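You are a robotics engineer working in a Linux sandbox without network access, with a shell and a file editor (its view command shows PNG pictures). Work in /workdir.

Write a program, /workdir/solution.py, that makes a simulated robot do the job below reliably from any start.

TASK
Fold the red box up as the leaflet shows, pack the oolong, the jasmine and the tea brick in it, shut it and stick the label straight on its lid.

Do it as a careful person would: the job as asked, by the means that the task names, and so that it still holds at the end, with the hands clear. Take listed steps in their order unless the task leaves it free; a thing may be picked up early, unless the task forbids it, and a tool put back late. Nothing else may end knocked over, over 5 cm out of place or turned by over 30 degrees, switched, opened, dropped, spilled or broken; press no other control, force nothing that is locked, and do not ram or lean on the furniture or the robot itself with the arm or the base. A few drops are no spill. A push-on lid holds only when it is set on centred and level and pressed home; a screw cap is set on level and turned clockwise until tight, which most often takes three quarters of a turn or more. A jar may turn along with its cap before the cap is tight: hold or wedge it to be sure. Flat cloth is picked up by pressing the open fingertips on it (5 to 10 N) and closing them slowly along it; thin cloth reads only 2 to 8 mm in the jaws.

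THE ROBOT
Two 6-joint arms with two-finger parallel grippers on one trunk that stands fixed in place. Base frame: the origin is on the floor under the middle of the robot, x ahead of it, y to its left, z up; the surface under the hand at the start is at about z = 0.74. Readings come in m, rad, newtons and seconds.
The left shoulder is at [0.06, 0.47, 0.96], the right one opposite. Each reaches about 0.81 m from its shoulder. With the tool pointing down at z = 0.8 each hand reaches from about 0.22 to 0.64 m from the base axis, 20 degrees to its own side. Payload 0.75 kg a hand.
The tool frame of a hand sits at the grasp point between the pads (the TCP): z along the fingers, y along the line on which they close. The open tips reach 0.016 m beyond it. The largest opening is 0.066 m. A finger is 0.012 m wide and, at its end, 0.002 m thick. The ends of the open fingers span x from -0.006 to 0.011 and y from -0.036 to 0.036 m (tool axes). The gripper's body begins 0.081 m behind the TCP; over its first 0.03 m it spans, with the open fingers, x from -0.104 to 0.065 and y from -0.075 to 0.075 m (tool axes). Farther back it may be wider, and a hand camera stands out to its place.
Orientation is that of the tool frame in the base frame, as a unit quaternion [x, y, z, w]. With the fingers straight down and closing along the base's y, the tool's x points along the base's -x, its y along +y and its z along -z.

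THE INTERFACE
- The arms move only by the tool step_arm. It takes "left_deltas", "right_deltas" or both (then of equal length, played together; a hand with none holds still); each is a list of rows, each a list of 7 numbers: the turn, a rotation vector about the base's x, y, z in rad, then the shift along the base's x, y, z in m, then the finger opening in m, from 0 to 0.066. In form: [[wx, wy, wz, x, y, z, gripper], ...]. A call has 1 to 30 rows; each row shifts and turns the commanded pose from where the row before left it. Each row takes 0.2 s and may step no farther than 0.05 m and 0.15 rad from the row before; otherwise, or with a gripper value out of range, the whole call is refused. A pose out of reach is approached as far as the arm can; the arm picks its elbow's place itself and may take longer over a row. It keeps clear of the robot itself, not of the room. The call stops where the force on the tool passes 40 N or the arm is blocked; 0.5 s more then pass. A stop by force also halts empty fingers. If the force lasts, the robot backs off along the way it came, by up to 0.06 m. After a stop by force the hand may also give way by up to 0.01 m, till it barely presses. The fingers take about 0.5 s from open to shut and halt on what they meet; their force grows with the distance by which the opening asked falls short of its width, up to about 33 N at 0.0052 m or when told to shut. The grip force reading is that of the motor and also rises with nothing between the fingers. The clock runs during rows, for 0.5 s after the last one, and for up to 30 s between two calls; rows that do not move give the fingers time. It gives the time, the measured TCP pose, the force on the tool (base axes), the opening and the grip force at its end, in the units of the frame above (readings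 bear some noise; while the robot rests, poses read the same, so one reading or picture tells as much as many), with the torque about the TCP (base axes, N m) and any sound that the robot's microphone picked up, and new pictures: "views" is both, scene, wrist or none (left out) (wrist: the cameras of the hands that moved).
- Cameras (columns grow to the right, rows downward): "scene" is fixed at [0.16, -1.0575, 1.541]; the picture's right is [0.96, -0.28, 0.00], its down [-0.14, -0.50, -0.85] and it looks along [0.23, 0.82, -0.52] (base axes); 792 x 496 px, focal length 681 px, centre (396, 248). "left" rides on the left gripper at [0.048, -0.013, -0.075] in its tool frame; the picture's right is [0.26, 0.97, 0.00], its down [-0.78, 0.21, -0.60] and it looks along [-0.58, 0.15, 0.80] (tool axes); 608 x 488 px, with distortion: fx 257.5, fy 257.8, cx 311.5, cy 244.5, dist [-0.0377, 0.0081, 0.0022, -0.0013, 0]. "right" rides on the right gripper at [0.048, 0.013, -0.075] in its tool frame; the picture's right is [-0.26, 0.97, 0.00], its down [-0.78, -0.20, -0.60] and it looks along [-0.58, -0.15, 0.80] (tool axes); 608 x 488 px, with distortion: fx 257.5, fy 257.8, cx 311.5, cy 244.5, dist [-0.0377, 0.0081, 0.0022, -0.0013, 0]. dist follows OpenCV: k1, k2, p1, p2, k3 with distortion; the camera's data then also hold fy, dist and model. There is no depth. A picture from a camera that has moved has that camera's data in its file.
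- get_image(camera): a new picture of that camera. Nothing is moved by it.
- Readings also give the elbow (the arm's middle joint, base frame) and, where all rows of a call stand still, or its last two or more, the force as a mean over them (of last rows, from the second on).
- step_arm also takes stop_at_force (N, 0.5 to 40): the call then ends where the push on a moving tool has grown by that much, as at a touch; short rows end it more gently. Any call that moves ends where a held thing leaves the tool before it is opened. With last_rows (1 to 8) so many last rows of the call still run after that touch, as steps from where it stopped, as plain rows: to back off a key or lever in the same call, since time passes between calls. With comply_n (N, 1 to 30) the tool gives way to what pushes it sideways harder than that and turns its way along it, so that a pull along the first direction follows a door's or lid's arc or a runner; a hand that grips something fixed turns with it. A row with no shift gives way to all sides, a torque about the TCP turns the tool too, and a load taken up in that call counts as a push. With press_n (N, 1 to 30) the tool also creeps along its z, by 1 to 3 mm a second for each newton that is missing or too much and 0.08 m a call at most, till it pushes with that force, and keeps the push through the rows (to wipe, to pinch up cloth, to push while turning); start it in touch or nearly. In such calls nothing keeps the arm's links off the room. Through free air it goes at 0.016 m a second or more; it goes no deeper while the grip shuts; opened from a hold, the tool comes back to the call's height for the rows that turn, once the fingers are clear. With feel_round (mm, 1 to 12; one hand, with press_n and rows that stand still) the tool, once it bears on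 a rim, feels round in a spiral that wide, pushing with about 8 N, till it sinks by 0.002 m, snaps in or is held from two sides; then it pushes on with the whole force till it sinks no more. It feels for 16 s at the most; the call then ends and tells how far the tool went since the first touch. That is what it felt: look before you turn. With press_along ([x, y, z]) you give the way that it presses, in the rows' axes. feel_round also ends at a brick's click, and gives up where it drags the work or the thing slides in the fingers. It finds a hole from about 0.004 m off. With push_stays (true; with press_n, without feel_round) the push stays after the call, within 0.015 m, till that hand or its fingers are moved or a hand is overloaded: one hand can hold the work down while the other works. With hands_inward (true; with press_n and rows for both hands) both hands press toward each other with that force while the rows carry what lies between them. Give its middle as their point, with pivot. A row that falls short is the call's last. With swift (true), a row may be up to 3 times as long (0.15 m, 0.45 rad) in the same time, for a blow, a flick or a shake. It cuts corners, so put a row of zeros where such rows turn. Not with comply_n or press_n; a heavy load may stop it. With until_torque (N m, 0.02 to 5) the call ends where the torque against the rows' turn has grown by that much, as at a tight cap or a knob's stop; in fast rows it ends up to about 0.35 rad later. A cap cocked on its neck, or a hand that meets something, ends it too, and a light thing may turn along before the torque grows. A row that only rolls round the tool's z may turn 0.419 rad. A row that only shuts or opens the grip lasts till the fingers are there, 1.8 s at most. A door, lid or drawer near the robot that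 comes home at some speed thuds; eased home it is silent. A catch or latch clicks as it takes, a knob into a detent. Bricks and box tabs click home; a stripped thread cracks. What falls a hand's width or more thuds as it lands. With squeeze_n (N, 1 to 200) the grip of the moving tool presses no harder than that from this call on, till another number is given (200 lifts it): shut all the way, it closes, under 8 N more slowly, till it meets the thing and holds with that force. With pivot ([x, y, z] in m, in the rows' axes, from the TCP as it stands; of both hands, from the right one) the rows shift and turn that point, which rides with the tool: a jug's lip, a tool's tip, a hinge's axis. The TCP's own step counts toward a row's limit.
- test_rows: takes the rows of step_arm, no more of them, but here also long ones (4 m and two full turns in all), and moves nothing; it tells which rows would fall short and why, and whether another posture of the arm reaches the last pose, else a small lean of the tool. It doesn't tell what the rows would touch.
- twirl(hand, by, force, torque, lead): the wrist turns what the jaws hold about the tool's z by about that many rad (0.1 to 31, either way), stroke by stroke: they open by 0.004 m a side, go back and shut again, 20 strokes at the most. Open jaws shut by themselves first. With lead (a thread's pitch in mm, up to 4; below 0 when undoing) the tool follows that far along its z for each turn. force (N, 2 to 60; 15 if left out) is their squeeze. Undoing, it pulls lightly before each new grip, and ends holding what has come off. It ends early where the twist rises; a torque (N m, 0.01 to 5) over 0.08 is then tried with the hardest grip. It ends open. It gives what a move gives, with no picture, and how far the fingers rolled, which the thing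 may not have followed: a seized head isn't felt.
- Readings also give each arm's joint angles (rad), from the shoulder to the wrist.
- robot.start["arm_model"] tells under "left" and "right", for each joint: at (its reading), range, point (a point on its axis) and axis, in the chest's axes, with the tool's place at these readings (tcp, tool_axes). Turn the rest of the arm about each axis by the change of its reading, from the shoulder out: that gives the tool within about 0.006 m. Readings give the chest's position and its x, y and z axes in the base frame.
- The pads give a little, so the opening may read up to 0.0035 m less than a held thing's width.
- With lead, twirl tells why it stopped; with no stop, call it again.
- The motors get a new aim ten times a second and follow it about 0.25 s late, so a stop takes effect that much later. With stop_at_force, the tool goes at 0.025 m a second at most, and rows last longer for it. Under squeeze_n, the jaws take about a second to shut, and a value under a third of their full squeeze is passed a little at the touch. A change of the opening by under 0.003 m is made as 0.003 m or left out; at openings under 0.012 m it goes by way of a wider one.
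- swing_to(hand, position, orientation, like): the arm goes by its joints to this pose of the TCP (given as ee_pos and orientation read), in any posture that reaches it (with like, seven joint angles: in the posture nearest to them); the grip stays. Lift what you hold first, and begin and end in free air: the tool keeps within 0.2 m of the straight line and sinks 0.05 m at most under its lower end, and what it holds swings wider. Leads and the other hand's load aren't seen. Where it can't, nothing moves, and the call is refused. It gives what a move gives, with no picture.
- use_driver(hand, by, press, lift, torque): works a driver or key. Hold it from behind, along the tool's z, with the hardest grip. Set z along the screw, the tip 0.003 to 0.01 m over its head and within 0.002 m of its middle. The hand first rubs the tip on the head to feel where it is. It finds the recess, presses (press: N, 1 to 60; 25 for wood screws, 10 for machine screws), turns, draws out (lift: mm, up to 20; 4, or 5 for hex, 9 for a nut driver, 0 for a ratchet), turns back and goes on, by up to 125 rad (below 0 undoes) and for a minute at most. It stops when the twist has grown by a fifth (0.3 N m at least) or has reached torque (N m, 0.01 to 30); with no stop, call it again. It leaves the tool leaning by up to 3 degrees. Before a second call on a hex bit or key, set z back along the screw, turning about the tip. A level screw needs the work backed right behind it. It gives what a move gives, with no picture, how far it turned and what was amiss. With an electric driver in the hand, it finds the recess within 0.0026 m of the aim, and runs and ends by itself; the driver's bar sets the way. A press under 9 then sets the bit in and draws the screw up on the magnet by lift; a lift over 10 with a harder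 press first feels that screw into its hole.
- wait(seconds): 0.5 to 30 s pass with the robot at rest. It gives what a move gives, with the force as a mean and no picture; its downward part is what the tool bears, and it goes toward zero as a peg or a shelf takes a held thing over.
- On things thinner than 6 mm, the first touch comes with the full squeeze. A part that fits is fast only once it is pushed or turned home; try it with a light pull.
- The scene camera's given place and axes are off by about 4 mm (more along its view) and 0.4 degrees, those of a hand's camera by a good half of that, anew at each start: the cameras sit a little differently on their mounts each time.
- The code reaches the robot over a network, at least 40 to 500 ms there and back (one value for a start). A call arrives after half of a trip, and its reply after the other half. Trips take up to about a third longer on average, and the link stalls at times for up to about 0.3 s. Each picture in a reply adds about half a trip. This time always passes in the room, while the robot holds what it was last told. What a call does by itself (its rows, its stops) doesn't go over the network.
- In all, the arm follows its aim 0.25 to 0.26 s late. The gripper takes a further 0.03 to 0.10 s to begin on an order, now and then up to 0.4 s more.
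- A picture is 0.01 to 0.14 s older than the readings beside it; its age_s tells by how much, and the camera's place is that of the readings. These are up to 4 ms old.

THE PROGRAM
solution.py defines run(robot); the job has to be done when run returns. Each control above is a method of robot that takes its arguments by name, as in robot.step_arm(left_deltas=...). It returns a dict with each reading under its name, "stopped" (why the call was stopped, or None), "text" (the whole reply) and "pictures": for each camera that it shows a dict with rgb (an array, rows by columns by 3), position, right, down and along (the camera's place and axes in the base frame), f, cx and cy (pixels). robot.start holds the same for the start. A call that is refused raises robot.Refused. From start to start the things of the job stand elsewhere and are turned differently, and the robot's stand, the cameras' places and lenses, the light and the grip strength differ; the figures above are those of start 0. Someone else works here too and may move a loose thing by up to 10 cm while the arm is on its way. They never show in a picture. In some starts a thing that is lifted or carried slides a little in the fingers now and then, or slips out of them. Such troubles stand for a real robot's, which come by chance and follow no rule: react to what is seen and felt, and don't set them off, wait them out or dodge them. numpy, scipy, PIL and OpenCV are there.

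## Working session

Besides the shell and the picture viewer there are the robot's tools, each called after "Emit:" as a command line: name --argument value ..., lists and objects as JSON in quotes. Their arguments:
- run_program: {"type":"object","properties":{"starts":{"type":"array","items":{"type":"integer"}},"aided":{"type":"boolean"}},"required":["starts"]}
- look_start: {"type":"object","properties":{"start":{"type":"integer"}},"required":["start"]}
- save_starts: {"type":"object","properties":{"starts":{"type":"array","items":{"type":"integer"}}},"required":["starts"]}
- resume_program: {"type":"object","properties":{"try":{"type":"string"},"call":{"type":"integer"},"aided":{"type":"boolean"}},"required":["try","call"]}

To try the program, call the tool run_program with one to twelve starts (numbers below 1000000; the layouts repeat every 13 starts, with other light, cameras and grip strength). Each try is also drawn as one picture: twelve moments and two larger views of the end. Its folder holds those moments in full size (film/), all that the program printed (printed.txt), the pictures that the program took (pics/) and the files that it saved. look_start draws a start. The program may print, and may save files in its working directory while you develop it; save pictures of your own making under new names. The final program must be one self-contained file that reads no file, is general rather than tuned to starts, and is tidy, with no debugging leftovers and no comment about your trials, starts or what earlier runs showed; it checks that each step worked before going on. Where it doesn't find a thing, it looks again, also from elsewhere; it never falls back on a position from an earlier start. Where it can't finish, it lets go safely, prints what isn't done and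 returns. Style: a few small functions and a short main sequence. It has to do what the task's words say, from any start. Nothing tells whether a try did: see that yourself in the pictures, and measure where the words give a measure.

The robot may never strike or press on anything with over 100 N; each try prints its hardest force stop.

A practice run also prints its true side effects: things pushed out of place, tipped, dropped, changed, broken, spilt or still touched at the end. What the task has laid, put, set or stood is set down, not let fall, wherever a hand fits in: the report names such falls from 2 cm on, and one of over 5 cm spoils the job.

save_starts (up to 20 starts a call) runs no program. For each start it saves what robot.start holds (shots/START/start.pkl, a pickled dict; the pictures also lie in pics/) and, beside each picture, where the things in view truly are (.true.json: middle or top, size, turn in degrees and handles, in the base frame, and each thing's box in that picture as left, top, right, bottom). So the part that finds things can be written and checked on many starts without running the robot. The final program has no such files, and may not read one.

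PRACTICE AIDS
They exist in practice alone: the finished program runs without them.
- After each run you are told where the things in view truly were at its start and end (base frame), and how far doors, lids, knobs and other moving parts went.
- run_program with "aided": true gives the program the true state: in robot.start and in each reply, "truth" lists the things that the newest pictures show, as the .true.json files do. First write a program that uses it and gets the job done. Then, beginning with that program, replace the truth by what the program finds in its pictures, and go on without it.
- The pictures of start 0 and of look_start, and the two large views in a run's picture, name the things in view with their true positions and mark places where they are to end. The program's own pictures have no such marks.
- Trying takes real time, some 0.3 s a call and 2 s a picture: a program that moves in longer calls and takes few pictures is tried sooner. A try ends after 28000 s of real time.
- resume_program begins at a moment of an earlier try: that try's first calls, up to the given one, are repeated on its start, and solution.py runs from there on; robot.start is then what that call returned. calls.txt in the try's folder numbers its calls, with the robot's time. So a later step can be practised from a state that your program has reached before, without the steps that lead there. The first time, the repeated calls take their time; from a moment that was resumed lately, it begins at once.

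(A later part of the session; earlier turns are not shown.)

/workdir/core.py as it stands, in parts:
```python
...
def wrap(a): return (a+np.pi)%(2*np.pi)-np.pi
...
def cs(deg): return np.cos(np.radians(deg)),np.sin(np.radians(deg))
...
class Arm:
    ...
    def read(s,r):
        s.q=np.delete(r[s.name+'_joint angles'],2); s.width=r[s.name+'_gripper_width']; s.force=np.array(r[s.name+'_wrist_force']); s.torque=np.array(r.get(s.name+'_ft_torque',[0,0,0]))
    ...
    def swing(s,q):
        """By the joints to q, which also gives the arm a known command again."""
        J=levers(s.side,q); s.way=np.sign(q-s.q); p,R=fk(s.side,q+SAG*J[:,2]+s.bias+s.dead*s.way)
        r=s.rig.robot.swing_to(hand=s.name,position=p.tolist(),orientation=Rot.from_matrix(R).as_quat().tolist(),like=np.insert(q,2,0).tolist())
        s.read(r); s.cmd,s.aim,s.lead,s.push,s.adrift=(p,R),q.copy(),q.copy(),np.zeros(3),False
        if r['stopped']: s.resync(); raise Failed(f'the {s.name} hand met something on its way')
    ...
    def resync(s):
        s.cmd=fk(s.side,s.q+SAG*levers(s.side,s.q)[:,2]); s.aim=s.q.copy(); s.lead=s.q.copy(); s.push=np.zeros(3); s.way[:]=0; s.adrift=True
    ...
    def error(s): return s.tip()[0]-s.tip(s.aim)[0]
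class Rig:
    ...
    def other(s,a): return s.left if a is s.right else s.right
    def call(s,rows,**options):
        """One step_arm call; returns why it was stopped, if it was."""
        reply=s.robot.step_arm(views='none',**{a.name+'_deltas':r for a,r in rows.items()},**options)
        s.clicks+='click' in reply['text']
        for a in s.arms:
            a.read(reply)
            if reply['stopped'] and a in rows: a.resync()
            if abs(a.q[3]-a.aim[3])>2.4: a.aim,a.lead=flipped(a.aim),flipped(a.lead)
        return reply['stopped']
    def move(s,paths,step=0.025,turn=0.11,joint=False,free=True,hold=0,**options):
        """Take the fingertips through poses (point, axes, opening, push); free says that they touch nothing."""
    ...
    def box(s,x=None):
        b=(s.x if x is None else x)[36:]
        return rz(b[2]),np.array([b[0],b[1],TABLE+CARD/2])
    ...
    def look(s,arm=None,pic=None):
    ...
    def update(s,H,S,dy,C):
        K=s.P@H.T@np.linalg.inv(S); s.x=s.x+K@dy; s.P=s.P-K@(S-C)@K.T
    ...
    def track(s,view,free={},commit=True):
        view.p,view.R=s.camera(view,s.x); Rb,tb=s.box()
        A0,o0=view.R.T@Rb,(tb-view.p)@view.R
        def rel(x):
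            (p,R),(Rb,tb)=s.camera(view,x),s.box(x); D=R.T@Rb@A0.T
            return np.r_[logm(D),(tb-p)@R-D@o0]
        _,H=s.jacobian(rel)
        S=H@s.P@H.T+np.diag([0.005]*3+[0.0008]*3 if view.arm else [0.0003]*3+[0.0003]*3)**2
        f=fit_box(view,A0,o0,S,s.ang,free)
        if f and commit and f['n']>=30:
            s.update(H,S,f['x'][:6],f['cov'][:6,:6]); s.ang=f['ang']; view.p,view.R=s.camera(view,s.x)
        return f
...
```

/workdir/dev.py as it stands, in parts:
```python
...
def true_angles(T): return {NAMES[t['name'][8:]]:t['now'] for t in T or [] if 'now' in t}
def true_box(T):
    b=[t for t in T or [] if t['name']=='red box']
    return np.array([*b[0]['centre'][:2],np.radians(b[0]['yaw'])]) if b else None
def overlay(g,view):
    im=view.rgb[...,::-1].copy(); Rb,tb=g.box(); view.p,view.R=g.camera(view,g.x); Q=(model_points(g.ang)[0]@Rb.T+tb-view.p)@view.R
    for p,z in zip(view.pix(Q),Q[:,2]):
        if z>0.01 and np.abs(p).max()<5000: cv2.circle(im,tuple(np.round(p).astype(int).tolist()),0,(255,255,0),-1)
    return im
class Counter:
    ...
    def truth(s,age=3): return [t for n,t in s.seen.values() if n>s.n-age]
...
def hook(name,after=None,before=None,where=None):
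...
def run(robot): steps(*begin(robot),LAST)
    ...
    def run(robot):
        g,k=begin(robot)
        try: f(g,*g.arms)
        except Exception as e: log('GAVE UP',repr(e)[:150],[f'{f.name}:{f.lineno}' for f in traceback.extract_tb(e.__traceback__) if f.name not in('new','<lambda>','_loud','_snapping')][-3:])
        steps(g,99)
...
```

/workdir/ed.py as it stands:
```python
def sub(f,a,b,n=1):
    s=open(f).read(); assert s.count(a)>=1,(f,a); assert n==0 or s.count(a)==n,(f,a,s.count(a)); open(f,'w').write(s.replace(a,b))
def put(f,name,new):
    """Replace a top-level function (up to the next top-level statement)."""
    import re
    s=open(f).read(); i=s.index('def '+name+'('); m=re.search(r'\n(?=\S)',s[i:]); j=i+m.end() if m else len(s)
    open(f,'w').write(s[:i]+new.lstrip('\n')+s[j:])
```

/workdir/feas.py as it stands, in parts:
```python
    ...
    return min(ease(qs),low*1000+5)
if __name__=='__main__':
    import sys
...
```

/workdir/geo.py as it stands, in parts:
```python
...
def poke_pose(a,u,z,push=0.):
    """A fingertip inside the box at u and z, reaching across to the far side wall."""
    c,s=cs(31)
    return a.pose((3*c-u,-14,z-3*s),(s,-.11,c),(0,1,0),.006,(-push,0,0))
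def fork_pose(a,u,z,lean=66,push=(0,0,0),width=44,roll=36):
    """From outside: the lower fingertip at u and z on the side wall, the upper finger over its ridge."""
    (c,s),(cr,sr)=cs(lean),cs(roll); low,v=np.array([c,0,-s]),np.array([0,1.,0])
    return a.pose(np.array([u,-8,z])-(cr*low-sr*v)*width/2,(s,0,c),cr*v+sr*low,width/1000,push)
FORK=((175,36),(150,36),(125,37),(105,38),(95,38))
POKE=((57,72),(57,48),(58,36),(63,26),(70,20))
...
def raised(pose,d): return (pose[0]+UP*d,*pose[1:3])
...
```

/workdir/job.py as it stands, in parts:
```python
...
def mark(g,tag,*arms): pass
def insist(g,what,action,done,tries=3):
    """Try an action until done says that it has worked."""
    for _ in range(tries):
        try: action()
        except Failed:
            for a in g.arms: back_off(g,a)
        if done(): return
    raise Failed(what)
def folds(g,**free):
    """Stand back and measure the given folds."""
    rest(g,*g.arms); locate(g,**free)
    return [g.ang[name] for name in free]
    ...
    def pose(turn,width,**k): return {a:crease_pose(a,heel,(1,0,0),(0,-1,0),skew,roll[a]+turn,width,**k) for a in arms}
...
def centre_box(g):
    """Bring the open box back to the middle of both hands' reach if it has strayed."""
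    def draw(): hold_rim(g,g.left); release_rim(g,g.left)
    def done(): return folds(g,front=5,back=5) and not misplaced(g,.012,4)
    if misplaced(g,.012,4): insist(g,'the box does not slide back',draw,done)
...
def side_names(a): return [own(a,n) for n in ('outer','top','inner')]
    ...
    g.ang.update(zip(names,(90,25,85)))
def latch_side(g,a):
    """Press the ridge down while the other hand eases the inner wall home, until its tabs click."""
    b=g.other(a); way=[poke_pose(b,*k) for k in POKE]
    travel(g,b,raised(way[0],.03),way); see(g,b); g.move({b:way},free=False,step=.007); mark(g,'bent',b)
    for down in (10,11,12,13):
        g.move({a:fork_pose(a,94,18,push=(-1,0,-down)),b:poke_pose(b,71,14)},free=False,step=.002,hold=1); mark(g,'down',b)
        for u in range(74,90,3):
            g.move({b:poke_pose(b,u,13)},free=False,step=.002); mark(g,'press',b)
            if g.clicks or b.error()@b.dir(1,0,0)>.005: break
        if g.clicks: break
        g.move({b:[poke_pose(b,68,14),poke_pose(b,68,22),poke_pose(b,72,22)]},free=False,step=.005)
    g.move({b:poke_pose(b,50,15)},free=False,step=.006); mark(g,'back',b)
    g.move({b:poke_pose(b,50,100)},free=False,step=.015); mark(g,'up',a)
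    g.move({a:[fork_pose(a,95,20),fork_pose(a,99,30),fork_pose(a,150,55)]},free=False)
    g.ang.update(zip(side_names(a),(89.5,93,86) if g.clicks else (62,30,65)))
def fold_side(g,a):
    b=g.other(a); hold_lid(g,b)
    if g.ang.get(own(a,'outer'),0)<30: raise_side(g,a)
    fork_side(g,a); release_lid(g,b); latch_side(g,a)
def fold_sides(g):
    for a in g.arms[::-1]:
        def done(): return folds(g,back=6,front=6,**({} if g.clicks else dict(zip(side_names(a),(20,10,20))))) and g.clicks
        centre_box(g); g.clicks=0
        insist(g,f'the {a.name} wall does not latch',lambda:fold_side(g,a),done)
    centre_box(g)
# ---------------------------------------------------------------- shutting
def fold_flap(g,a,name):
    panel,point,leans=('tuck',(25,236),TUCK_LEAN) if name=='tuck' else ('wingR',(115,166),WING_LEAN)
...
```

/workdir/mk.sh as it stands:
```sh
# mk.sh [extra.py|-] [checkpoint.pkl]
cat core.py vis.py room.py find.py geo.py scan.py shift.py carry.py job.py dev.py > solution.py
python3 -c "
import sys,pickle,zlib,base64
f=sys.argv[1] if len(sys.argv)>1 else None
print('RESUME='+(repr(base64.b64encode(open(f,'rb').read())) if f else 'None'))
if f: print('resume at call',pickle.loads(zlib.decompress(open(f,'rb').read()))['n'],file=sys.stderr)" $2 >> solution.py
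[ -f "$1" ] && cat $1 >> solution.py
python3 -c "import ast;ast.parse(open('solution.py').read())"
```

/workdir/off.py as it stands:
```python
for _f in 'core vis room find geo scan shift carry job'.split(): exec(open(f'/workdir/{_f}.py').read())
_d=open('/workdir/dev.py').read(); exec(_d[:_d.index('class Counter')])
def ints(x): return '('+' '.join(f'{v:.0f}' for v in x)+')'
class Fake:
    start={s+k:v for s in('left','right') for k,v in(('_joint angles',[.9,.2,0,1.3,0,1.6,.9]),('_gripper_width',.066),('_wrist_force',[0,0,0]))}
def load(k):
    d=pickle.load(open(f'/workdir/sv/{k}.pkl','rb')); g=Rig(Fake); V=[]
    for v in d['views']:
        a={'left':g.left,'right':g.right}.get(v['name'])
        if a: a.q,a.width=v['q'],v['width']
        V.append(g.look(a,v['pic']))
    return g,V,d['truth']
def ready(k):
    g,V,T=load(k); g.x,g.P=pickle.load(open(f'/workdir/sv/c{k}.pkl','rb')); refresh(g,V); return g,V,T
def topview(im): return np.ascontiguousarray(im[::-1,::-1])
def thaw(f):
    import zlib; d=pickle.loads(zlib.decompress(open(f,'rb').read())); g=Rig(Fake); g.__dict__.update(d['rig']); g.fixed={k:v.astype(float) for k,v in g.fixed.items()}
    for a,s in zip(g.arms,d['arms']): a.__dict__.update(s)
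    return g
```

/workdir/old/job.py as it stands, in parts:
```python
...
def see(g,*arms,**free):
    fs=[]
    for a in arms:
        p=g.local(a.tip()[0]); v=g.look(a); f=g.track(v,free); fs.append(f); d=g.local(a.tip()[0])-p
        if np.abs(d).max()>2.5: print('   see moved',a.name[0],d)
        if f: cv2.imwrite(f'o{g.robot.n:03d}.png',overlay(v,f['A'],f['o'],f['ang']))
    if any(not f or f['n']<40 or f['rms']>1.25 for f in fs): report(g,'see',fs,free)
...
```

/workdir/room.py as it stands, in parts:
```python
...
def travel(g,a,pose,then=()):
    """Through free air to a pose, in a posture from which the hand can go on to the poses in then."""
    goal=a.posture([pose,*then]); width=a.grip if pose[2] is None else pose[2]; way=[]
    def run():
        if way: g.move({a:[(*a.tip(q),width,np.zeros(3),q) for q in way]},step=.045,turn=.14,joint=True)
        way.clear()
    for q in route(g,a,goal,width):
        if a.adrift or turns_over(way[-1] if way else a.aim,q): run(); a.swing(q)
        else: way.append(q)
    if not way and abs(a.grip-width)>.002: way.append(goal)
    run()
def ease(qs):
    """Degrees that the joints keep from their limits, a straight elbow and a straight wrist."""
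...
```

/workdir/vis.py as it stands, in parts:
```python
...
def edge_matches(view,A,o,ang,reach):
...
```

```bash
cd /workdir && python3 - <<'EOF'
exec(open('ed.py').read())
sub('geo.py',"c,s=cs(31)\n    return a.pose((3*c-u,-14,z-3*s),(s,-.11,c),(0,1,0),.006,(-push,0,0))","c,s=cs(28)\n    return a.pose((3*c-u,-27,z-3*s),(s,0,c),(0,1,0),.006,(-push,0,0))")
sub('geo.py',"np.array([u,-8,z])","np.array([u,-20,z])")
sub('core.py',"f['n']>=30","f['n']>=15")
put('job.py','latch_side','''
def latch_side(g,a):
    """The other hand eases the inner wall upright; then the ridge is pressed down, which sinks the tab into its slot."""
    b=g.other(a); way=[poke_pose(b,*k) for k in POKE]
    def press(down,**k): g.move({a:fork_pose(a,94,18,push=(-1,0,-down))},free=False,step=.002,**k)
    travel(g,b,raised(way[0],.03),way); see(g,b); unloaded=b.width
    g.move({b:way},free=False,step=.007); press(6); mark(g,'bent',b)
    for u in range(76,HARD[0],2):
        g.move({b:poke_pose(b,u,16,1.5)},free=False,step=.002); mark(g,'poke',b)
        if b.width<unloaded-HARD[1]: break
    for down in (10,14,17): press(down,hold=2); mark(g,'down',b)
    g.move({b:poke_pose(b,58,17)},free=False,step=.006); mark(g,'back',b)
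    g.move({b:poke_pose(b,55,100)},free=False,step=.015); press(4)
    g.move({a:[fork_pose(a,96,32),fork_pose(a,102,38),fork_pose(a,150,55)]},free=False)
    g.ang.update(zip(side_names(a),(80,75,80)))
HARD=[88,.0007]
''')
put('job.py','fold_sides','''
def fold_sides(g):
    for a in g.arms[::-1]:
        def done(): return folds(g,**dict(zip(side_names(a),(16,20,20))),back=6,front=6)[0]>83
        centre_box(g); insist(g,f'the {a.name} wall does not latch',lambda:fold_side(g,a),done)
        g.ang.update(zip(side_names(a),(89.5,93,86)))
    centre_box(g)
''')
EOF
cat > e.py <<'EOF'
HARD[:]=96,.0016
LAST=6
EOF
sh mk.sh e.py runs/063_start28/ck_5.pkl
```

```text
resume at call 333
```

Emit:
resume_program --try "runs/063_start28" --call 333 --aided true

```text
start 28: the program ran to its end; ended at 1205 s after 232 calls; force stops 1, the hardest at 40 N; side effects: none; picture: runs/073_start28/film.png
truly, at the start (base frame, m): red box middle [0.394, 0.049, 0.741], turned -100.0 degrees; oolong middle [0.266, 0.235, 0.758], turned 122.0 degrees; red box inside top [0.398, 0.048, 0.743], turned -100.0 degrees; jasmine middle [0.618, 0.382, 0.758], turned 112.0 degrees; tea brick middle [0.508, 0.286, 0.751], turned 75.0 degrees; label middle [0.549, -0.314, 0.815], turned -105.0 degrees; red box right outer wall middle [0.374, -0.069, 0.741], turned to -0.0 degrees (shut 90.0, open 0.0); red box right front ear middle [0.3, -0.049, 0.741], turned to -0.0 degrees (shut 90.0, open 0.0); red box right wall top middle [0.369, -0.097, 0.741], turned to -0.0 degrees (shut 90.0, open 0.0); red box right inner wall middle [0.364, -0.125, 0.741], turned to 0.0 degrees (shut 90.0, open 0.0); red box left inner wall middle [0.424, 0.222, 0.741], turned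 to 0.0 degrees (shut 90.0, open 0.0); red box right back ear middle [0.449, -0.075, 0.741], turned to 0.0 degrees (shut 90.0, open 0.0); red box front wall middle [0.318, 0.062, 0.741], turned to 0.0 degrees (shut 90.0, open 0.0); red box left wall top middle [0.419, 0.194, 0.741], turned to -0.0 degrees (shut 90.0, open 0.0); red box left outer wall middle [0.414, 0.166, 0.741], turned to -0.0 degrees (shut 90.0, open 0.0); red box left front ear middle [0.338, 0.172, 0.741], turned to -0.0 degrees (shut 90.0, open 0.0)
truly, at the end (base frame, m): red box middle [0.438, -0.006, 0.741], turned -60.0 degrees; oolong middle [0.322, 0.454, 0.758], turned 117.0 degrees; red box inside top [0.442, -0.004, 0.743], turned -60.0 degrees; jasmine middle [0.618, 0.382, 0.758], turned 112.0 degrees; tea brick middle [0.516, 0.422, 0.751], turned 59.0 degrees; label middle [0.549, -0.314, 0.815], turned -105.0 degrees; red box left lid wing middle [0.434, 0.108, 0.843], turned to 0.1 degrees (shut 90.0, open 0.0); red box left wall top middle [0.376, 0.101, 0.785], turned to 49.0 degrees (shut 90.0, open 0.0); red box left inner wall middle [0.389, 0.079, 0.791], turned to 72.4 degrees (shut 90.0, open 0.0); red box left outer wall middle [0.383, 0.089, 0.762], turned to 52.3 degrees (shut 90.0, open 0.0); red box front wall middle [0.393, -0.032, 0.767], turned to 88.9 degrees (shut 90.0, open 0.0); red box left back ear middle [0.418, 0.087, 0.766], turned to 88.5 degrees (shut 90.0, open 0.0); red box right front ear middle [0.458, -0.099, 0.766], turned to 89.4 degrees (shut 90.0, open 0.0); red box left front ear middle [0.366, 0.058, 0.766], turned to 85.9 degrees (shut 90.0, open 0.0); red box right wall top middle [0.483, -0.084, 0.792], turned to 92.8 degrees (shut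 90.0, open 0.0); red box right inner wall middle [0.481, -0.08, 0.767], turned to 86.4 degrees (shut 90.0, open 0.0)
truly, parts that move: red box right outer wall turns from 90 (shut) to 0 (open) degrees: -0 at the start, -0 to 90.6 on the way, 89.5 at the end; red box right front ear turns from 90 (shut) to 0 (open) degrees: -0 at the start, -0 to 93.1 on the way, 89.4 at the end; red box right wall top turns from 90 (shut) to 0 (open) degrees: -0 at the start, -1 to 95.8 on the way, 92.8 at the end; red box right inner wall turns from 90 (shut) to 0 (open) degrees: 0 at the start, 0 to 130.4 on the way, 86.4 at the end; red box left inner wall turns from 90 (shut) to 0 (open) degrees: 0 at the start, 0 to 132.9 on the way, 72.4 at the end; red box right back ear turns from 90 (shut) to 0 (open) degrees: 0 at the start, 0 to 93 on the way, 89.4 at the end; red box front wall turns from 90 (shut) to 0 (open) degrees: 0 at the start, 0 to 89.6 on the way, 88.9 at the end; red box left wall top turns from 90 (shut) to 0 (open) degrees: -0 at the start, -0 to 91.3 on the way, 49 at the end
 l(-85 -8 40)e(2 -1 1)w44.9 r(71 53 87)e(5 0 -0)w2.0
497  > latch_side left
499   see 0.93 r box(404 15 -80) err(0 9 -3)
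502  * bent innerL=75 innerR=86 topL=86 box(405 15 -80) err(-1 9 -3) l(-84 -8 37)e(3 -1 2)w44.7 r(-56 -17 13)e(11 10 -5)w5.2
504  * poke innerL=80 innerR=86 topL=85 box(405 16 -80) err(-1 8 -3) l(-84 -8 36)e(2 -1 2)w45.2 r(-62 -18 12)e(11 9 -3)w3.5
506  * down innerL=81 innerR=86 topL=84 box(406 17 -80) err(-2 7 -3) l(-86 -7 35)e(1 1 1)w45.8 r(-63 -17 12)e(10 10 -3)w3.8
508  * down innerL=81 innerR=86 topL=84 box(406 18 -80) err(-2 6 -3) l(-87 -8 35)e(-0 -1 0)w47.8 r(-64 -16 13)e(10 11 -2)w4.1
510  * down innerL=81 innerR=86 topL=84 box(406 18 -80) err(-2 6 -3) l(-87 -7 34)e(-0 0 0)w48.7 r(-64 -16 13)e(10 11 -2)w4.1
512  * back innerL=75 innerR=86 box(406 18 -80) err(-2 6 -3) l(-87 -9 33)e(-0 -1 -1)w48.4 r(-42 -15 7)e(14 12 -9)w5.2
520   fit 0.86 outerL=68/52 topL=75/51 innerL=80/71 back=90/nan front=90/nan box(414 0 -76) err(5 5 1)
528  > fork_side left
531   see 0.65 l outerL=68/52 topL=75/51 innerL=80/71 box(411 -4 -74) err(6 7 -1)
535  * fork innerL=71 innerR=86 outerL=86 topL=70 topR=93 box(410 -6 -74) err(7 9 -1) l(-86 -7 38)e(0 0 -0)w45.5 r(70 46 88)e(3 -7 0)w2.0
537  > latch_side left
539   see 0.88 r box(413 -7 -72) err(4 10 -3)
542  * bent innerR=86 topL=78 box(415 -5 -71) err(2 8 -4) tilt2 l(-85 -6 36)e(2 1 2)w45.5 r(-66 -21 19)e(2 6 1)w5.2
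544  * poke innerR=86 topL=78 box(415 -3 -71) err(2 6 -4) l(-85 -6 36)e(2 1 2)w46.4 r(-67 -19 19)e(6 8 4)w3.8
546  * poke innerR=86 topL=78 box(417 -2 -71) err(0 5 -4) l(-86 -4 36)e(1 3 1)w46.7 r(-68 -18 19)e(8 9 4)w3.5
548  * down innerR=86 topL=78 box(416 -1 -71) err(1 4 -4) l(-88 -5 35)e(-1 2 0)w47.0 r(-70 -19 19)e(5 8 5)w4.1
550  * down innerR=86 topL=78 box(415 -1 -71) err(2 4 -4) l(-88 -5 35)e(-1 2 0)w47.6 r(-70 -18 19)e(5 9 5)w4.1
552  * down innerR=86 topL=78 box(415 0 -71) err(2 3 -4) l(-89 -5 35)e(-2 2 0)w48.4 r(-71 -18 20)e(4 9 5)w4.1
554  * back innerL=81 innerR=86 lid=-3 topL=85 box(412 -4 -70) err(5 7 -5) l(-87 -12 33)e(-0 -5 -1)w48.1 r(-50 -23 12)e(5 4 -3)w5.2
562   fit 0.76 outerL=65/52 topL=77/49 innerL=80/72 back=85/nan front=103/89 box(438 -6 -60) err(-2 0 2)
562 GAVE UP Failed('the left wall does not latch') ['fold_sides:1095', 'insist:936']
565 END bearL=88 fearL=86 fearR=89 front=89 innerL=72 innerR=86 outerL=52 topL=49 topR=93 wingL=0 box(438 -6 -60) err(-2 0 2)
565 END oolon(-456 130 18 177 0) jasmi(-246 350 18 172 0) tea b(-332 282 11 119 0) label(322 -58 75 -45 0)
```

```bash
cd /workdir && cut -c1-170 runs/073_start28/printed.txt | head -62
```

```text
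333 STEP 5 rolling the side walls in
333  > centre_box
338  > raise_side right
340   see 0.95 r innerR=25/24 box(366 34 -94) err(0 2 0)
349  * raised fearR=93 innerR=17 box(365 34 -95) err(1 2 1) l(-68 54 88)e(-1 -1 -0)w2.0 r(90 -19 82)e(2 -1 -4)w2.0
352  > fork_side right
359  * fork bearR=93 fearR=93 innerR=98 topR=15 box(363 39 -96) err(1 -3 2) l(-70 57 87)e(-3 -1 -0)w2.0 r(87 -3 42)e(0 4 4)w46.1
361  > latch_side right
363   see 0.93 l box(363 41 -96) err(1 -4 2)
366  * bent back=87 fearL=98 front=86 innerR=127 topR=41 box(364 41 -97) err(-0 -4 3) tilt2 l(66 -23 21)e(-2 5 2)w6.7 r(85 -5 39)e(-2 2 5)w46.7
368  * poke back=87 fearL=98 front=86 innerR=114 topR=66 box(364 40 -97) err(-0 -3 3) tilt4 l(73 -22 17)e(0 5 3)w6.1 r(86 -5 38)e(-1 2 3)w47.0
370  * poke back=87 fearL=98 front=86 innerR=108 topR=73 box(362 40 -96) err(2 -3 2) tilt5 l(75 -23 17)e(-1 4 3)w6.4 r(87 -5 36)e(0 2 2)w47.0
371 SOUND heard: click
372  * poke back=87 fearL=98 front=87 innerR=100 topR=81 box(361 39 -96) err(3 -2 2) tilt5 l(75 -24 16)e(-2 3 1)w5.8 r(87 -6 36)e(0 1 2)w47.3
374  * poke fearL=98 front=87 innerR=99 topR=81 box(361 39 -95) err(3 -2 1) tilt5 l(76 -23 16)e(-4 4 2)w5.5 r(88 -5 34)e(1 2 0)w47.3
376  * poke fearL=98 front=87 innerR=98 topR=82 box(361 39 -95) err(3 -2 1) tilt6 l(77 -24 16)e(-5 3 1)w5.2 r(88 -6 35)e(1 1 0)w47.3
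378  * poke fearL=98 innerR=97 topR=84 box(361 39 -95) err(3 -2 1) tilt6 l(77 -24 15)e(-7 3 1)w4.9 r(88 -5 35)e(2 2 0)w47.3
380  * down fearL=98 innerR=86 topR=94 box(359 38 -94) err(5 -1 0) tilt6 l(78 -23 15)e(-5 4 -0)w5.5 r(90 -5 33)e(3 2 -1)w48.1
382  * down fearL=98 innerR=85 topR=96 box(359 37 -94) err(5 -0 0) tilt6 l(78 -23 14)e(-5 4 -1)w5.5 r(91 -5 33)e(4 2 -2)w47.8
384  * down fearL=98 innerR=85 topR=96 box(358 37 -94) err(6 -0 0) tilt7 l(79 -24 14)e(-4 3 -0)w5.5 r(91 -5 33)e(4 2 -1)w48.4
386  * back fearL=98 front=86 innerR=84 topR=95 box(350 49 -95) err(14 -12 1) tilt15 l(65 -34 15)e(9 -7 -1)w7.2 r(86 -16 32)e(-1 -9 -2)w47.8
387 STOPPED stopped in row 3 (right hand): the force on the tool passed its limit at 40 N (the readings are from after the
387 FAILED in move from latch_side : stopped in row 3 (right hand): the force on the tool passed its limit at 40 N (the reading l(57 -33 29)e(0 0 0)w6.7 r(89 -18 26)e(2 -
387  > back_off left
389  > back_off right
397   fit 0.87 outerR=93/nan topR=25/94 innerR=85/nan back=91/nan front=93/nan box(351 61 -96) err(5 2 0) !bearL=82/92 !fearL=82/70
397  > centre_box
406  * rim  l(-57 -53 37)e(-2 -1 -1)w2.3
412   fit 0.87 front=90/nan back=91/nan box(364 34 -95) err(6 2 1) !bearL=82/92 !fearL=82/71
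414   see 0.59 r back=93/nan box(364 34 -95) err(6 2 1)
420  > raise_side left
422   see 0.75 l innerL=20/20 box(381 34 -97) err(-11 2 3)
431  * raised innerL=15 innerR=86 lid=2 topR=94 box(383 32 -95) err(-13 4 1) tilt2 l(-89 -25 80)e(-2 -3 -6)w2.0 r(71 67 102)e(3 16 15)w2.0
434  > fork_side left
437   see 0.60 l outerL=50/51 topL=3/1 innerL=25/23 box(384 33 -96) err(-14 3 2)
442  * fork innerL=96 innerR=86 topL=19 topR=94 box(383 31 -95) err(-13 5 1) l(-91 -4 41)e(-4 3 3)w45.8 r(70 66 101)e(2 15 13)w2.0
444  > latch_side left
446   see 0.68 r box(384 29 -94) err(-14 7 0)
449  * bent innerL=130 innerR=86 topL=22 box(385 28 -94) err(-15 8 0) l(-87 -4 40)e(-0 3 6)w45.8 r(-58 -4 21)e(10 23 3)w6.1
451  * poke innerL=130 innerR=86 topL=34 box(385 28 -94) err(-15 8 0) l(-87 -5 39)e(-1 2 5)w46.1 r(-65 -7 18)e(8 20 3)w5.5
453  * poke innerL=129 innerR=86 topL=37 box(385 28 -93) err(-15 8 -1) l(-87 -5 39)e(0 2 5)w46.1 r(-67 -6 17)e(9 21 3)w5.5
455  * poke innerL=127 innerR=86 topL=42 box(385 28 -93) err(-15 8 -1) l(-87 -5 38)e(-0 2 4)w46.1 r(-68 -6 16)e(9 21 1)w5.2
457  * poke innerL=122 innerR=86 topL=49 box(386 29 -93) err(-16 7 -1) tilt3 l(-88 -4 38)e(-1 3 4)w45.5 r(-69 -6 15)e(11 21 1)w4.9
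459  * poke innerL=114 innerR=86 topL=58 box(386 29 -93) err(-16 7 -1) tilt3 l(-88 -4 38)e(-1 3 3)w45.5 r(-69 -5 15)e(12 22 0)w4.9
461  * poke innerL=101 innerR=86 topL=72 box(387 29 -92) err(-17 7 -2) tilt5 l(-89 -4 36)e(-2 3 2)w45.2 r(-71 -5 13)e(13 22 -2)w4.3
463  * down innerL=101 innerR=86 topL=72 box(387 29 -92) err(-17 7 -2) tilt5 l(-90 -4 35)e(-3 3 1)w46.7 r(-70 -5 12)e(13 22 -2)w4.3
465  * down innerL=101 innerR=86 topL=73 box(387 30 -92) err(-17 6 -2) tilt5 l(-91 -4 35)e(-4 3 1)w48.1 r(-71 -5 13)e(12 22 -2)w4.6
467  * down innerL=101 innerR=86 topL=73 box(387 30 -92) err(-17 6 -2) tilt5 l(-91 -4 34)e(-5 3 -0)w48.7 r(-71 -5 12)e(12 22 -2)w4.6
469  * back innerL=101 innerR=86 topL=72 box(386 30 -92) err(-16 6 -2) tilt5 l(-92 -4 34)e(-5 3 -0)w48.4 r(-46 -2 16)e(9 25 0)w6.1
477   fit 0.85 outerL=75/52 topL=75/42 innerL=80/76 back=91/nan front=91/nan box(400 19 -84) err(7 7 1)
479   see 0.57 r back=91/nan box(400 19 -84) err(6 7 1)
485  > fork_side left
488   see 0.83 l outerL=74/52 topL=75/42 innerL=80/76 box(403 18 -82) err(1 6 -1)
495  * fork innerL=76 innerR=86 topL=62 topR=93 box(402 17 -82) err(2 7 -1) l(-85 -8 40)e(2 -1 1)w44.9 r(71 53 87)e(5 0 -0)w2.0
497  > latch_side left
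499   see 0.93 r box(404 15 -80) err(0 9 -3)
502  * bent innerL=75 innerR=86 topL=86 box(405 15 -80) err(-1 9 -3) l(-84 -8 37)e(3 -1 2)w44.7 r(-56 -17 13)e(11 10 -5)w5.2
504  * poke innerL=80 innerR=86 topL=85 box(405 16 -80) err(-1 8 -3) l(-84 -8 36)e(2 -1 2)w45.2 r(-62 -18 12)e(11 9 -3)w3.5
506  * down innerL=81 innerR=86 topL=84 box(406 17 -80) err(-2 7 -3) l(-86 -7 35)e(1 1 1)w45.8 r(-63 -17 12)e(10 10 -3)w3.8
508  * down innerL=81 innerR=86 topL=84 box(406 18 -80) err(-2 6 -3) l(-87 -8 35)e(-0 -1 0)w47.8 r(-64 -16 13)e(10 11 -2)w4.1
510  * down innerL=81 innerR=86 topL=84 box(406 18 -80) err(-2 6 -3) l(-87 -7 34)e(-0 0 0)w48.7 r(-64 -16 13)e(10 11 -2)w4.1
512  * back innerL=75 innerR=86 box(406 18 -80) err(-2 6 -3) l(-87 -9 33)e(-0 -1 -1)w48.4 r(-42 -15 7)e(14 12 -9)w5.2
```

```bash
cd /workdir && python3 - <<'EOF'
exec(open('ed.py').read())
sub('core.py',"if reply['stopped'] and a in rows: a.resync()","if reply['stopped'] and (a in rows or 'force' in reply['stopped']): a.resync()")
sub('room.py',"    if not way and abs(a.grip-width)>.002: way.append(goal)\n    run()","    if not way and abs(a.grip-width)>.002: way.append(goal)\n    run()\n    if np.linalg.norm(a.error())>.01: a.swing(goal)")
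put('job.py','latch_side','''
def latch_side(g,a):
    """The other hand eases the inner wall upright; then the ridge is pressed down, which sinks the tab into its slot."""
    b=g.other(a); way=[poke_pose(b,*k) for k in POKE]
    def press(down,**k): g.move({a:fork_pose(a,94,18,push=(-1,0,-down))},free=False,step=.002,**k)
    def poke(u): g.move({b:poke_pose(b,u,16,1.5)},free=False,step=.002); mark(g,'poke',b)
    travel(g,b,raised(way[0],.03),way); see(g,b); unloaded=b.width
    g.move({b:way},free=False,step=.007); press(6); mark(g,'bent',b); u=72
    while u<88 and b.width>unloaded-.0007: u+=2; poke(u)
    for down in (9,12,15,18):
        if b.width<unloaded-.0007: u-=1.5; poke(u)
        press(down,hold=2); mark(g,'down',b)
    g.move({b:poke_pose(b,60,17)},free=False,step=.006); mark(g,'back',b)
    g.move({b:poke_pose(b,55,100)},free=False,step=.015); press(4)
    g.move({a:[fork_pose(a,96,32),fork_pose(a,102,38),fork_pose(a,150,55)]},free=False)
    g.ang.update(zip(side_names(a),(80,75,80)))
''')
s=open('job.py').read().replace("HARD=[88,.0007]\n",""); open('job.py','w').write(s)
s=open('dev.py').read()
s+='''DUMP=[0]
def _dump(kind):
    def f(g,*arms,**free):
        if DUMP[0]: g._dump=dict(kind=kind,x=g.x.copy(),P=g.P.copy(),ang=dict(g.ang),free=free); g._views=[]
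    return f
_look=Rig.look
def _keep(s,arm=None,pic=None):
    if getattr(s,'_dump',None) is not None and pic is None:
        pic=s.robot.get_image(camera=arm.name if arm else 'scene')['pictures'][arm.name if arm else 'scene']
        s._views.append(dict(name=arm and arm.name,q=arm and arm.q.copy(),width=arm and arm.width,pic={**pic,'rgb':cv2.imencode('.jpg',np.asarray(pic['rgb']),[1,97])[1]}))
    return _look(s,arm,pic)
Rig.look=_keep
def _save(r,g,*a,**k):
    d=g.__dict__.pop('_dump',None)
    if d: T=g.robot.truth(len(g._views)); pickle.dump({**d,'views':g._views,'box':true_box(T),'true':true_angles(T),'other':[(b.q.copy(),b.width) for b in g.arms]},open(f'd{g.robot.n:04d}.pkl','wb'))
    g.__dict__.pop('_views',None)
hook('see',_save,_dump('see')); hook('locate',_save,_dump('locate'))
'''
open('dev.py','w').write(s)
EOF
cat > e.py <<'EOF'
DUMP[0]=1
LAST=6
EOF
sh mk.sh e.py runs/063_start28/ck_5.pkl
```

```text
resume at call 333
```

Emit:
resume_program --try "runs/063_start28" --call 333 --aided true

```text
start 28: the program ran to its end; ended at 1035 s after 146 calls; force stops 0; side effects: none; picture: runs/074_start28/film.png
truly, at the start (base frame, m): red box middle [0.394, 0.049, 0.741], turned -100.0 degrees; oolong middle [0.266, 0.235, 0.758], turned 122.0 degrees; red box inside top [0.398, 0.048, 0.743], turned -100.0 degrees; jasmine middle [0.618, 0.382, 0.758], turned 112.0 degrees; tea brick middle [0.508, 0.286, 0.751], turned 75.0 degrees; label middle [0.549, -0.314, 0.815], turned -105.0 degrees; red box right outer wall middle [0.374, -0.069, 0.741], turned to -0.0 degrees (shut 90.0, open 0.0); red box right front ear middle [0.3, -0.049, 0.741], turned to -0.0 degrees (shut 90.0, open 0.0); red box right wall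 top middle [0.369, -0.097, 0.741], turned to -0.0 degrees (shut 90.0, open 0.0); red box right inner wall middle [0.364, -0.125, 0.741], turned to 0.0 degrees (shut 90.0, open 0.0); red box left inner wall middle [0.424, 0.222, 0.741], turned to 0.0 degrees (shut 90.0, open 0.0); red box right back ear middle [0.449, -0.075, 0.741], turned to 0.0 degrees (shut 90.0, open 0.0); red box front wall middle [0.318, 0.062, 0.741], turned to 0.0 degrees (shut 90.0, open 0.0); red box left wall top middle [0.419, 0.194, 0.741], turned to -0.0 degrees (shut 90.0, open 0.0); red box left outer wall middle [0.414, 0.166, 0.741], turned to -0.0 degrees (shut 90.0, open 0.0); red box left front ear middle [0.338, 0.172, 0.741], turned to -0.0 degrees (shut 90.0, open 0.0)
truly, at the end (base frame, m): red box middle [0.366, 0.032, 0.741], turned -94.0 degrees; oolong middle [0.322, 0.454, 0.758], turned 117.0 degrees; red box inside top [0.37, 0.032, 0.743], turned -94.0 degrees; jasmine middle [0.618, 0.382, 0.758], turned 112.0 degrees; tea brick middle [0.516, 0.422, 0.751], turned 59.0 degrees; label middle [0.549, -0.314, 0.815], turned -105.0 degrees; red box left lid wing middle [0.423, 0.129, 0.843], turned to 0.1 degrees (shut 90.0, open 0.0); red box right lid wing middle [0.409, -0.071, 0.843], turned to 0.0 degrees (shut 90.0, open 0.0); red box left wall top middle [0.372, 0.122, 0.792], turned to 93.2 degrees (shut 90.0, open 0.0); red box right wall top middle [0.359, -0.058, 0.792], turned to 92.9 degrees (shut 90.0, open 0.0); red box left outer wall middle [0.373, 0.126, 0.767], turned to 89.5 degrees (shut 90.0, open 0.0); red box right outer wall middle [0.359, -0.061, 0.767], turned to 89.5 degrees (shut 90.0, open 0.0); red box left inner wall middle [0.372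, 0.119, 0.767], turned to 86.0 degrees (shut 90.0, open 0.0); red box right inner wall middle [0.359, -0.054, 0.767], turned to 86.3 degrees (shut 90.0, open 0.0); red box tuck flap middle [0.415, 0.029, 0.914], turned to -0.0 degrees (shut 90.0, open 0.0); red box lid middle [0.416, 0.029, 0.842], turned to 0.1 degrees (shut 90.0, open 0.0)
truly, parts that move: red box right outer wall turns from 90 (shut) to 0 (open) degrees: -0 at the start, -0 to 90.6 on the way, 89.5 at the end; red box right front ear turns from 90 (shut) to 0 (open) degrees: -0 at the start, -0 to 93.1 on the way, 89.4 at the end; red box right wall top turns from 90 (shut) to 0 (open) degrees: -0 at the start, -0.9 to 95.8 on the way, 92.9 at the end; red box right inner wall turns from 90 (shut) to 0 (open) degrees: 0 at the start, 0 to 129.1 on the way, 86.3 at the end; red box left inner wall turns from 90 (shut) to 0 (open) degrees: 0 at the start, 0 to 129.8 on the way, 86 at the end; red box right back ear turns from 90 (shut) to 0 (open) degrees: 0 at the start, 0 to 93.1 on the way, 89.4 at the end; red box front wall turns from 90 (shut) to 0 (open) degrees: 0 at the start, 0 to 90.1 on the way, 90.1 at the end; red box left wall top turns from 90 (shut) to 0 (open) degrees: -0 at the start, -0.6 to 95.8 on the way, 93.2 at the end
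e(5 0 4)w6.7 r(90 -8 33)e(3 -1 -1)w47.6
377  * down fearL=98 front=85 innerR=85 topR=96 box(359 39 -96) err(5 -2 2) tilt6 l(76 -28 20)e(6 -1 5)w6.7 r(90 -9 33)e(3 -2 -2)w48.1
379  * back fearL=98 front=87 innerR=85 topR=96 box(358 39 -96) err(6 -2 2) tilt6 l(57 -25 13)e(-0 2 -3)w7.0 r(90 -9 33)e(4 -2 -1)w48.1
387   fit 0.86 outerR=86/89 topR=75/94 innerR=80/86 back=92/nan front=92/nan box(369 39 -101) err(6 1 1) !fearL=82/98
387  > centre_box
395  * rim  l(-55 -52 38)e(-0 -0 -0)w2.3
401   fit 0.87 front=90/nan back=92/nan box(366 32 -94) err(5 2 0) !fearL=82/98
409  > raise_side left
419  * raised fearL=98 innerL=19 innerR=86 topR=93 box(367 30 -93) err(2 4 -0) l(-89 -20 82)e(-2 0 -4)w2.0 r(72 53 88)e(3 0 -0)w2.0
422  > fork_side left
432  * fork bearL=98 fearL=99 innerL=98 innerR=86 topL=16 topR=93 box(365 28 -93) err(2 5 -0) l(-88 -4 41)e(-2 3 3)w46.4 r(70 54 87)e(3 -1 -1)w2.0
434  > latch_side left
436   see 0.88 r box(364 25 -92) err(4 8 -1)
439  * bent innerL=126 innerR=86 topL=43 box(365 25 -92) err(3 8 -1) tilt3 l(-85 -5 38)e(1 2 4)w47.0 r(-67 -25 20)e(0 3 2)w5.8
441  * poke innerL=123 innerR=86 topL=54 box(364 26 -92) err(4 7 -1) tilt3 l(-86 -5 37)e(1 2 2)w47.3 r(-72 -24 19)e(-1 3 4)w4.6
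443  * poke innerL=121 innerR=86 topL=56 box(365 26 -92) err(3 7 -1) tilt3 l(-86 -6 36)e(1 1 2)w47.3 r(-72 -25 19)e(-3 2 4)w4.3
445  * down innerL=109 innerR=86 topL=70 box(364 26 -91) err(4 7 -2) tilt4 l(-86 -7 35)e(0 0 1)w47.3 r(-73 -25 20)e(-3 2 5)w5.2
446 SOUND heard: click
447  * down innerL=85 innerR=86 topL=96 box(363 27 -91) err(5 6 -2) tilt4 l(-87 -8 32)e(-0 -1 -2)w47.0 r(-74 -27 21)e(-5 0 6)w5.5
449  * down innerL=85 innerR=86 topL=96 box(363 27 -91) err(5 6 -2) tilt5 l(-87 -9 32)e(-1 -2 -3)w47.6 r(-74 -27 20)e(-4 0 6)w5.5
451  * down innerL=85 innerR=86 topL=96 box(363 27 -91) err(5 6 -2) tilt5 l(-88 -8 31)e(-2 -1 -3)w48.4 r(-75 -26 22)e(-5 1 7)w5.5
453  * back innerL=85 innerR=86 topL=96 box(362 27 -91) err(6 6 -2) tilt5 l(-88 -9 32)e(-1 -2 -3)w48.4 r(-61 -25 18)e(-3 2 3)w5.5
461   fit 0.86 outerL=90/90 topL=75/93 innerL=80/86 back=93/nan front=90/nan box(370 24 -88) err(4 2 1)
461  > centre_box
470  * rim  l(-55 -52 38)e(-0 -1 0)w2.3
476   fit 0.87 front=90/nan back=92/nan box(366 32 -94) err(3 3 1)
476 DONE
479 END fearL=89 fearR=89 innerL=86 innerR=86 lid=0 outerL=90 outerR=90 topL=93 topR=93 tuck=-0 wingL=0 wingR=0 box(366 32 -94) err(3 3 1)
479 END oolon(-418 -73 18 -149 0) jasmi(-367 227 18 -154 0) tea b(-400 122 11 153 0) label(332 207 75 -11 0)
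```

```bash
cd /workdir && cut -c1-170 runs/074_start28/printed.txt | sed -n 6,20p; ls runs/074_start28/d*.pkl; cat > t_see.py <<'EOF'
exec(open('off.py').read())
import sys
def restore(f):
    d=pickle.load(open(f,'rb')); g=Rig(Fake); g.x,g.P,g.ang=d['x'].copy(),d['P'].copy(),dict(d['ang']); V=[]
    for a,(q,w) in zip(g.arms,d['other']): a.q,a.width=q,w
    for v in d['views']:
        a={'left':g.left,'right':g.right}.get(v['name'])
        if a: a.q,a.width=v['q'],v['width']
        V.append(g.look(a,{**v['pic'],'rgb':cv2.imdecode(v['pic']['rgb'],1)}))
    return g,V,d
def err(g,d): e=g.x[36:]-d['box']; return ints([*e[:2]*1000,np.degrees(wrap(e[2]))])
if __name__=='__main__':
  ims=[]
  for f in sys.argv[1:]:
    g,V,d=restore(f)
    for v in V:
        Rb,tb=g.box(); A,o=v.R.T@Rb,(tb-v.p)@v.R
        i,side,n,tgt=edge_matches(v,A,o,g.ang,20)
        im=overlay(g,v)
        for p in tgt: cv2.circle(im,tuple(np.round(p).astype(int).tolist()),2,(0,255,0),-1)
        ims.append(im); e0=err(g,d)
        r=g.track(v,d['free']); print(f,d['kind'],v.arm.name,len(i),r and r['n'],e0,err(g,d),ints(np.sqrt(np.diag(d['P'])[36:])*[1000,1000,57]))
  while len(ims)%2: ims.append(ims[0]*0)
  cv2.imwrite('v/a.png',np.vstack([np.hstack(ims[k:k+2]) for k in range(0,min(len(ims),4),2)]))
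EOF
python3 t_see.py runs/074_start28/d*.pkl
```

```text
350  > fork_side right
358  * fork fearR=93 innerR=98 topR=14 box(364 39 -96) err(-1 -3 2) l(-71 56 88)e(-4 -1 -0)w2.0 r(87 -2 43)e(0 5 4)w46.1
360  > latch_side right
362   see 0.94 l box(363 41 -96) err(1 -4 2)
365  * bent fearL=98 front=86 innerR=125 topR=45 box(364 40 -96) err(-0 -3 2) tilt3 l(67 -23 19)e(-1 4 0)w6.7 r(86 -5 39)e(-0 3 4)w47.0
367  * poke fearL=98 front=86 innerR=120 topR=58 box(364 40 -96) err(-0 -3 2) tilt3 l(73 -24 18)e(2 3 4)w5.8 r(87 -5 37)e(0 2 3)w47.3
369  * poke fearL=98 front=86 innerR=119 topR=60 box(363 40 -96) err(1 -3 2) tilt3 l(73 -24 18)e(4 3 3)w5.8 r(87 -5 37)e(-0 2 3)w47.0
370 SOUND heard: click
371  * down fearL=98 front=83 innerR=98 topR=83 box(363 39 -96) err(1 -2 2) tilt6 l(74 -26 18)e(4 1 3)w6.7 r(89 -6 35)e(2 1 1)w46.1
373  * down fearL=98 front=84 box(361 39 -96) err(3 -2 2) tilt6 l(74 -26 17)e(4 1 3)w6.4 r(89 -8 34)e(2 -0 -0)w47.0
375  * down fearL=98 front=85 innerR=85 topR=95 box(360 39 -96) err(4 -2 2) tilt6 l(75 -27 18)e(5 0 4)w6.7 r(90 -8 33)e(3 -1 -1)w47.6
377  * down fearL=98 front=85 innerR=85 topR=96 box(359 39 -96) err(5 -2 2) tilt6 l(76 -28 20)e(6 -1 5)w6.7 r(90 -9 33)e(3 -2 -2)w48.1
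379  * back fearL=98 front=87 innerR=85 topR=96 box(358 39 -96) err(6 -2 2) tilt6 l(57 -25 13)e(-0 2 -3)w7.0 r(90 -9 33)e(4 -2 -1)w48.1
387   fit 0.86 outerR=86/89 topR=75/94 innerR=80/86 back=92/nan front=92/nan box(369 39 -101) err(6 1 1) !fearL=82/98
387  > centre_box
runs/074_start28/d0335.pkl
runs/074_start28/d0340.pkl
runs/074_start28/d0353.pkl
runs/074_start28/d0362.pkl
runs/074_start28/d0387.pkl
runs/074_start28/d0389.pkl
runs/074_start28/d0401.pkl
runs/074_start28/d0403.pkl
runs/074_start28/d0411.pkl
runs/074_start28/d0425.pkl
runs/074_start28/d0436.pkl
runs/074_start28/d0461.pkl
runs/074_start28/d0463.pkl
runs/074_start28/d0476.pkl
runs/074_start28/d0335.pkl see left 200 151 (4 1 0) (4 1 0) (3 3 0)
runs/074_start28/d0340.pkl see right 90 73 (4 0 0) (0 2 -0) (4 4 1)
runs/074_start28/d0353.pkl see right 58 40 (3 1 1) (0 1 1) (4 4 1)
runs/074_start28/d0362.pkl see left 57 15 (0 -5 2) (1 -4 2) (4 4 1)
runs/074_start28/d0387.pkl locate left 291 95 (-5 -2 7) (-7 -0 6) (5 5 1)
runs/074_start28/d0387.pkl locate right 202 81 (-7 -0 6) (-6 0 6) (5 5 1)
runs/074_start28/d0389.pkl see left 170 124 (6 1 1) (5 1 1) (3 3 0)
runs/074_start28/d0401.pkl locate left 304 267 (2 2 -0) (5 1 1) (5 5 2)
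runs/074_start28/d0401.pkl locate right 260 160 (5 1 1) (5 2 0) (5 5 2)
runs/074_start28/d0403.pkl see right 229 144 (5 2 0) (5 2 0) (3 3 0)
runs/074_start28/d0411.pkl see left 86 71 (6 3 0) (4 3 1) (4 5 1)
runs/074_start28/d0425.pkl see left 118 78 (4 5 -0) (2 4 -0) (4 4 1)
runs/074_start28/d0436.pkl see right 64 15 (3 8 -1) (4 8 -1) (3 4 1)
runs/074_start28/d0461.pkl locate left 249 139 (-2 9 -5) (-2 6 -4) (5 5 2)
runs/074_start28/d0461.pkl locate right 264 211 (-2 6 -4) (1 5 -2) (5 5 2)
runs/074_start28/d0463.pkl see left 225 94 (4 2 1) (4 2 1) (3 3 0)
runs/074_start28/d0476.pkl locate left 285 250 (2 2 -0) (4 2 1) (5 5 2)
runs/074_start28/d0476.pkl locate right 257 181 (4 2 1) (3 3 1) (5 5 2)
```

```bash
cd /workdir && python3 t_see.py runs/074_start28/d0362.pkl runs/074_start28/d0436.pkl runs/074_start28/d0353.pkl runs/074_start28/d0425.pkl
```

```text
runs/074_start28/d0362.pkl see left 57 15 (0 -5 2) (1 -4 2) (4 4 1)
runs/074_start28/d0436.pkl see right 64 15 (3 8 -1) (4 8 -1) (3 4 1)
runs/074_start28/d0353.pkl see right 58 40 (3 1 1) (0 1 1) (4 4 1)
runs/074_start28/d0425.pkl see left 118 78 (4 5 -0) (2 4 -0) (4 4 1)
```

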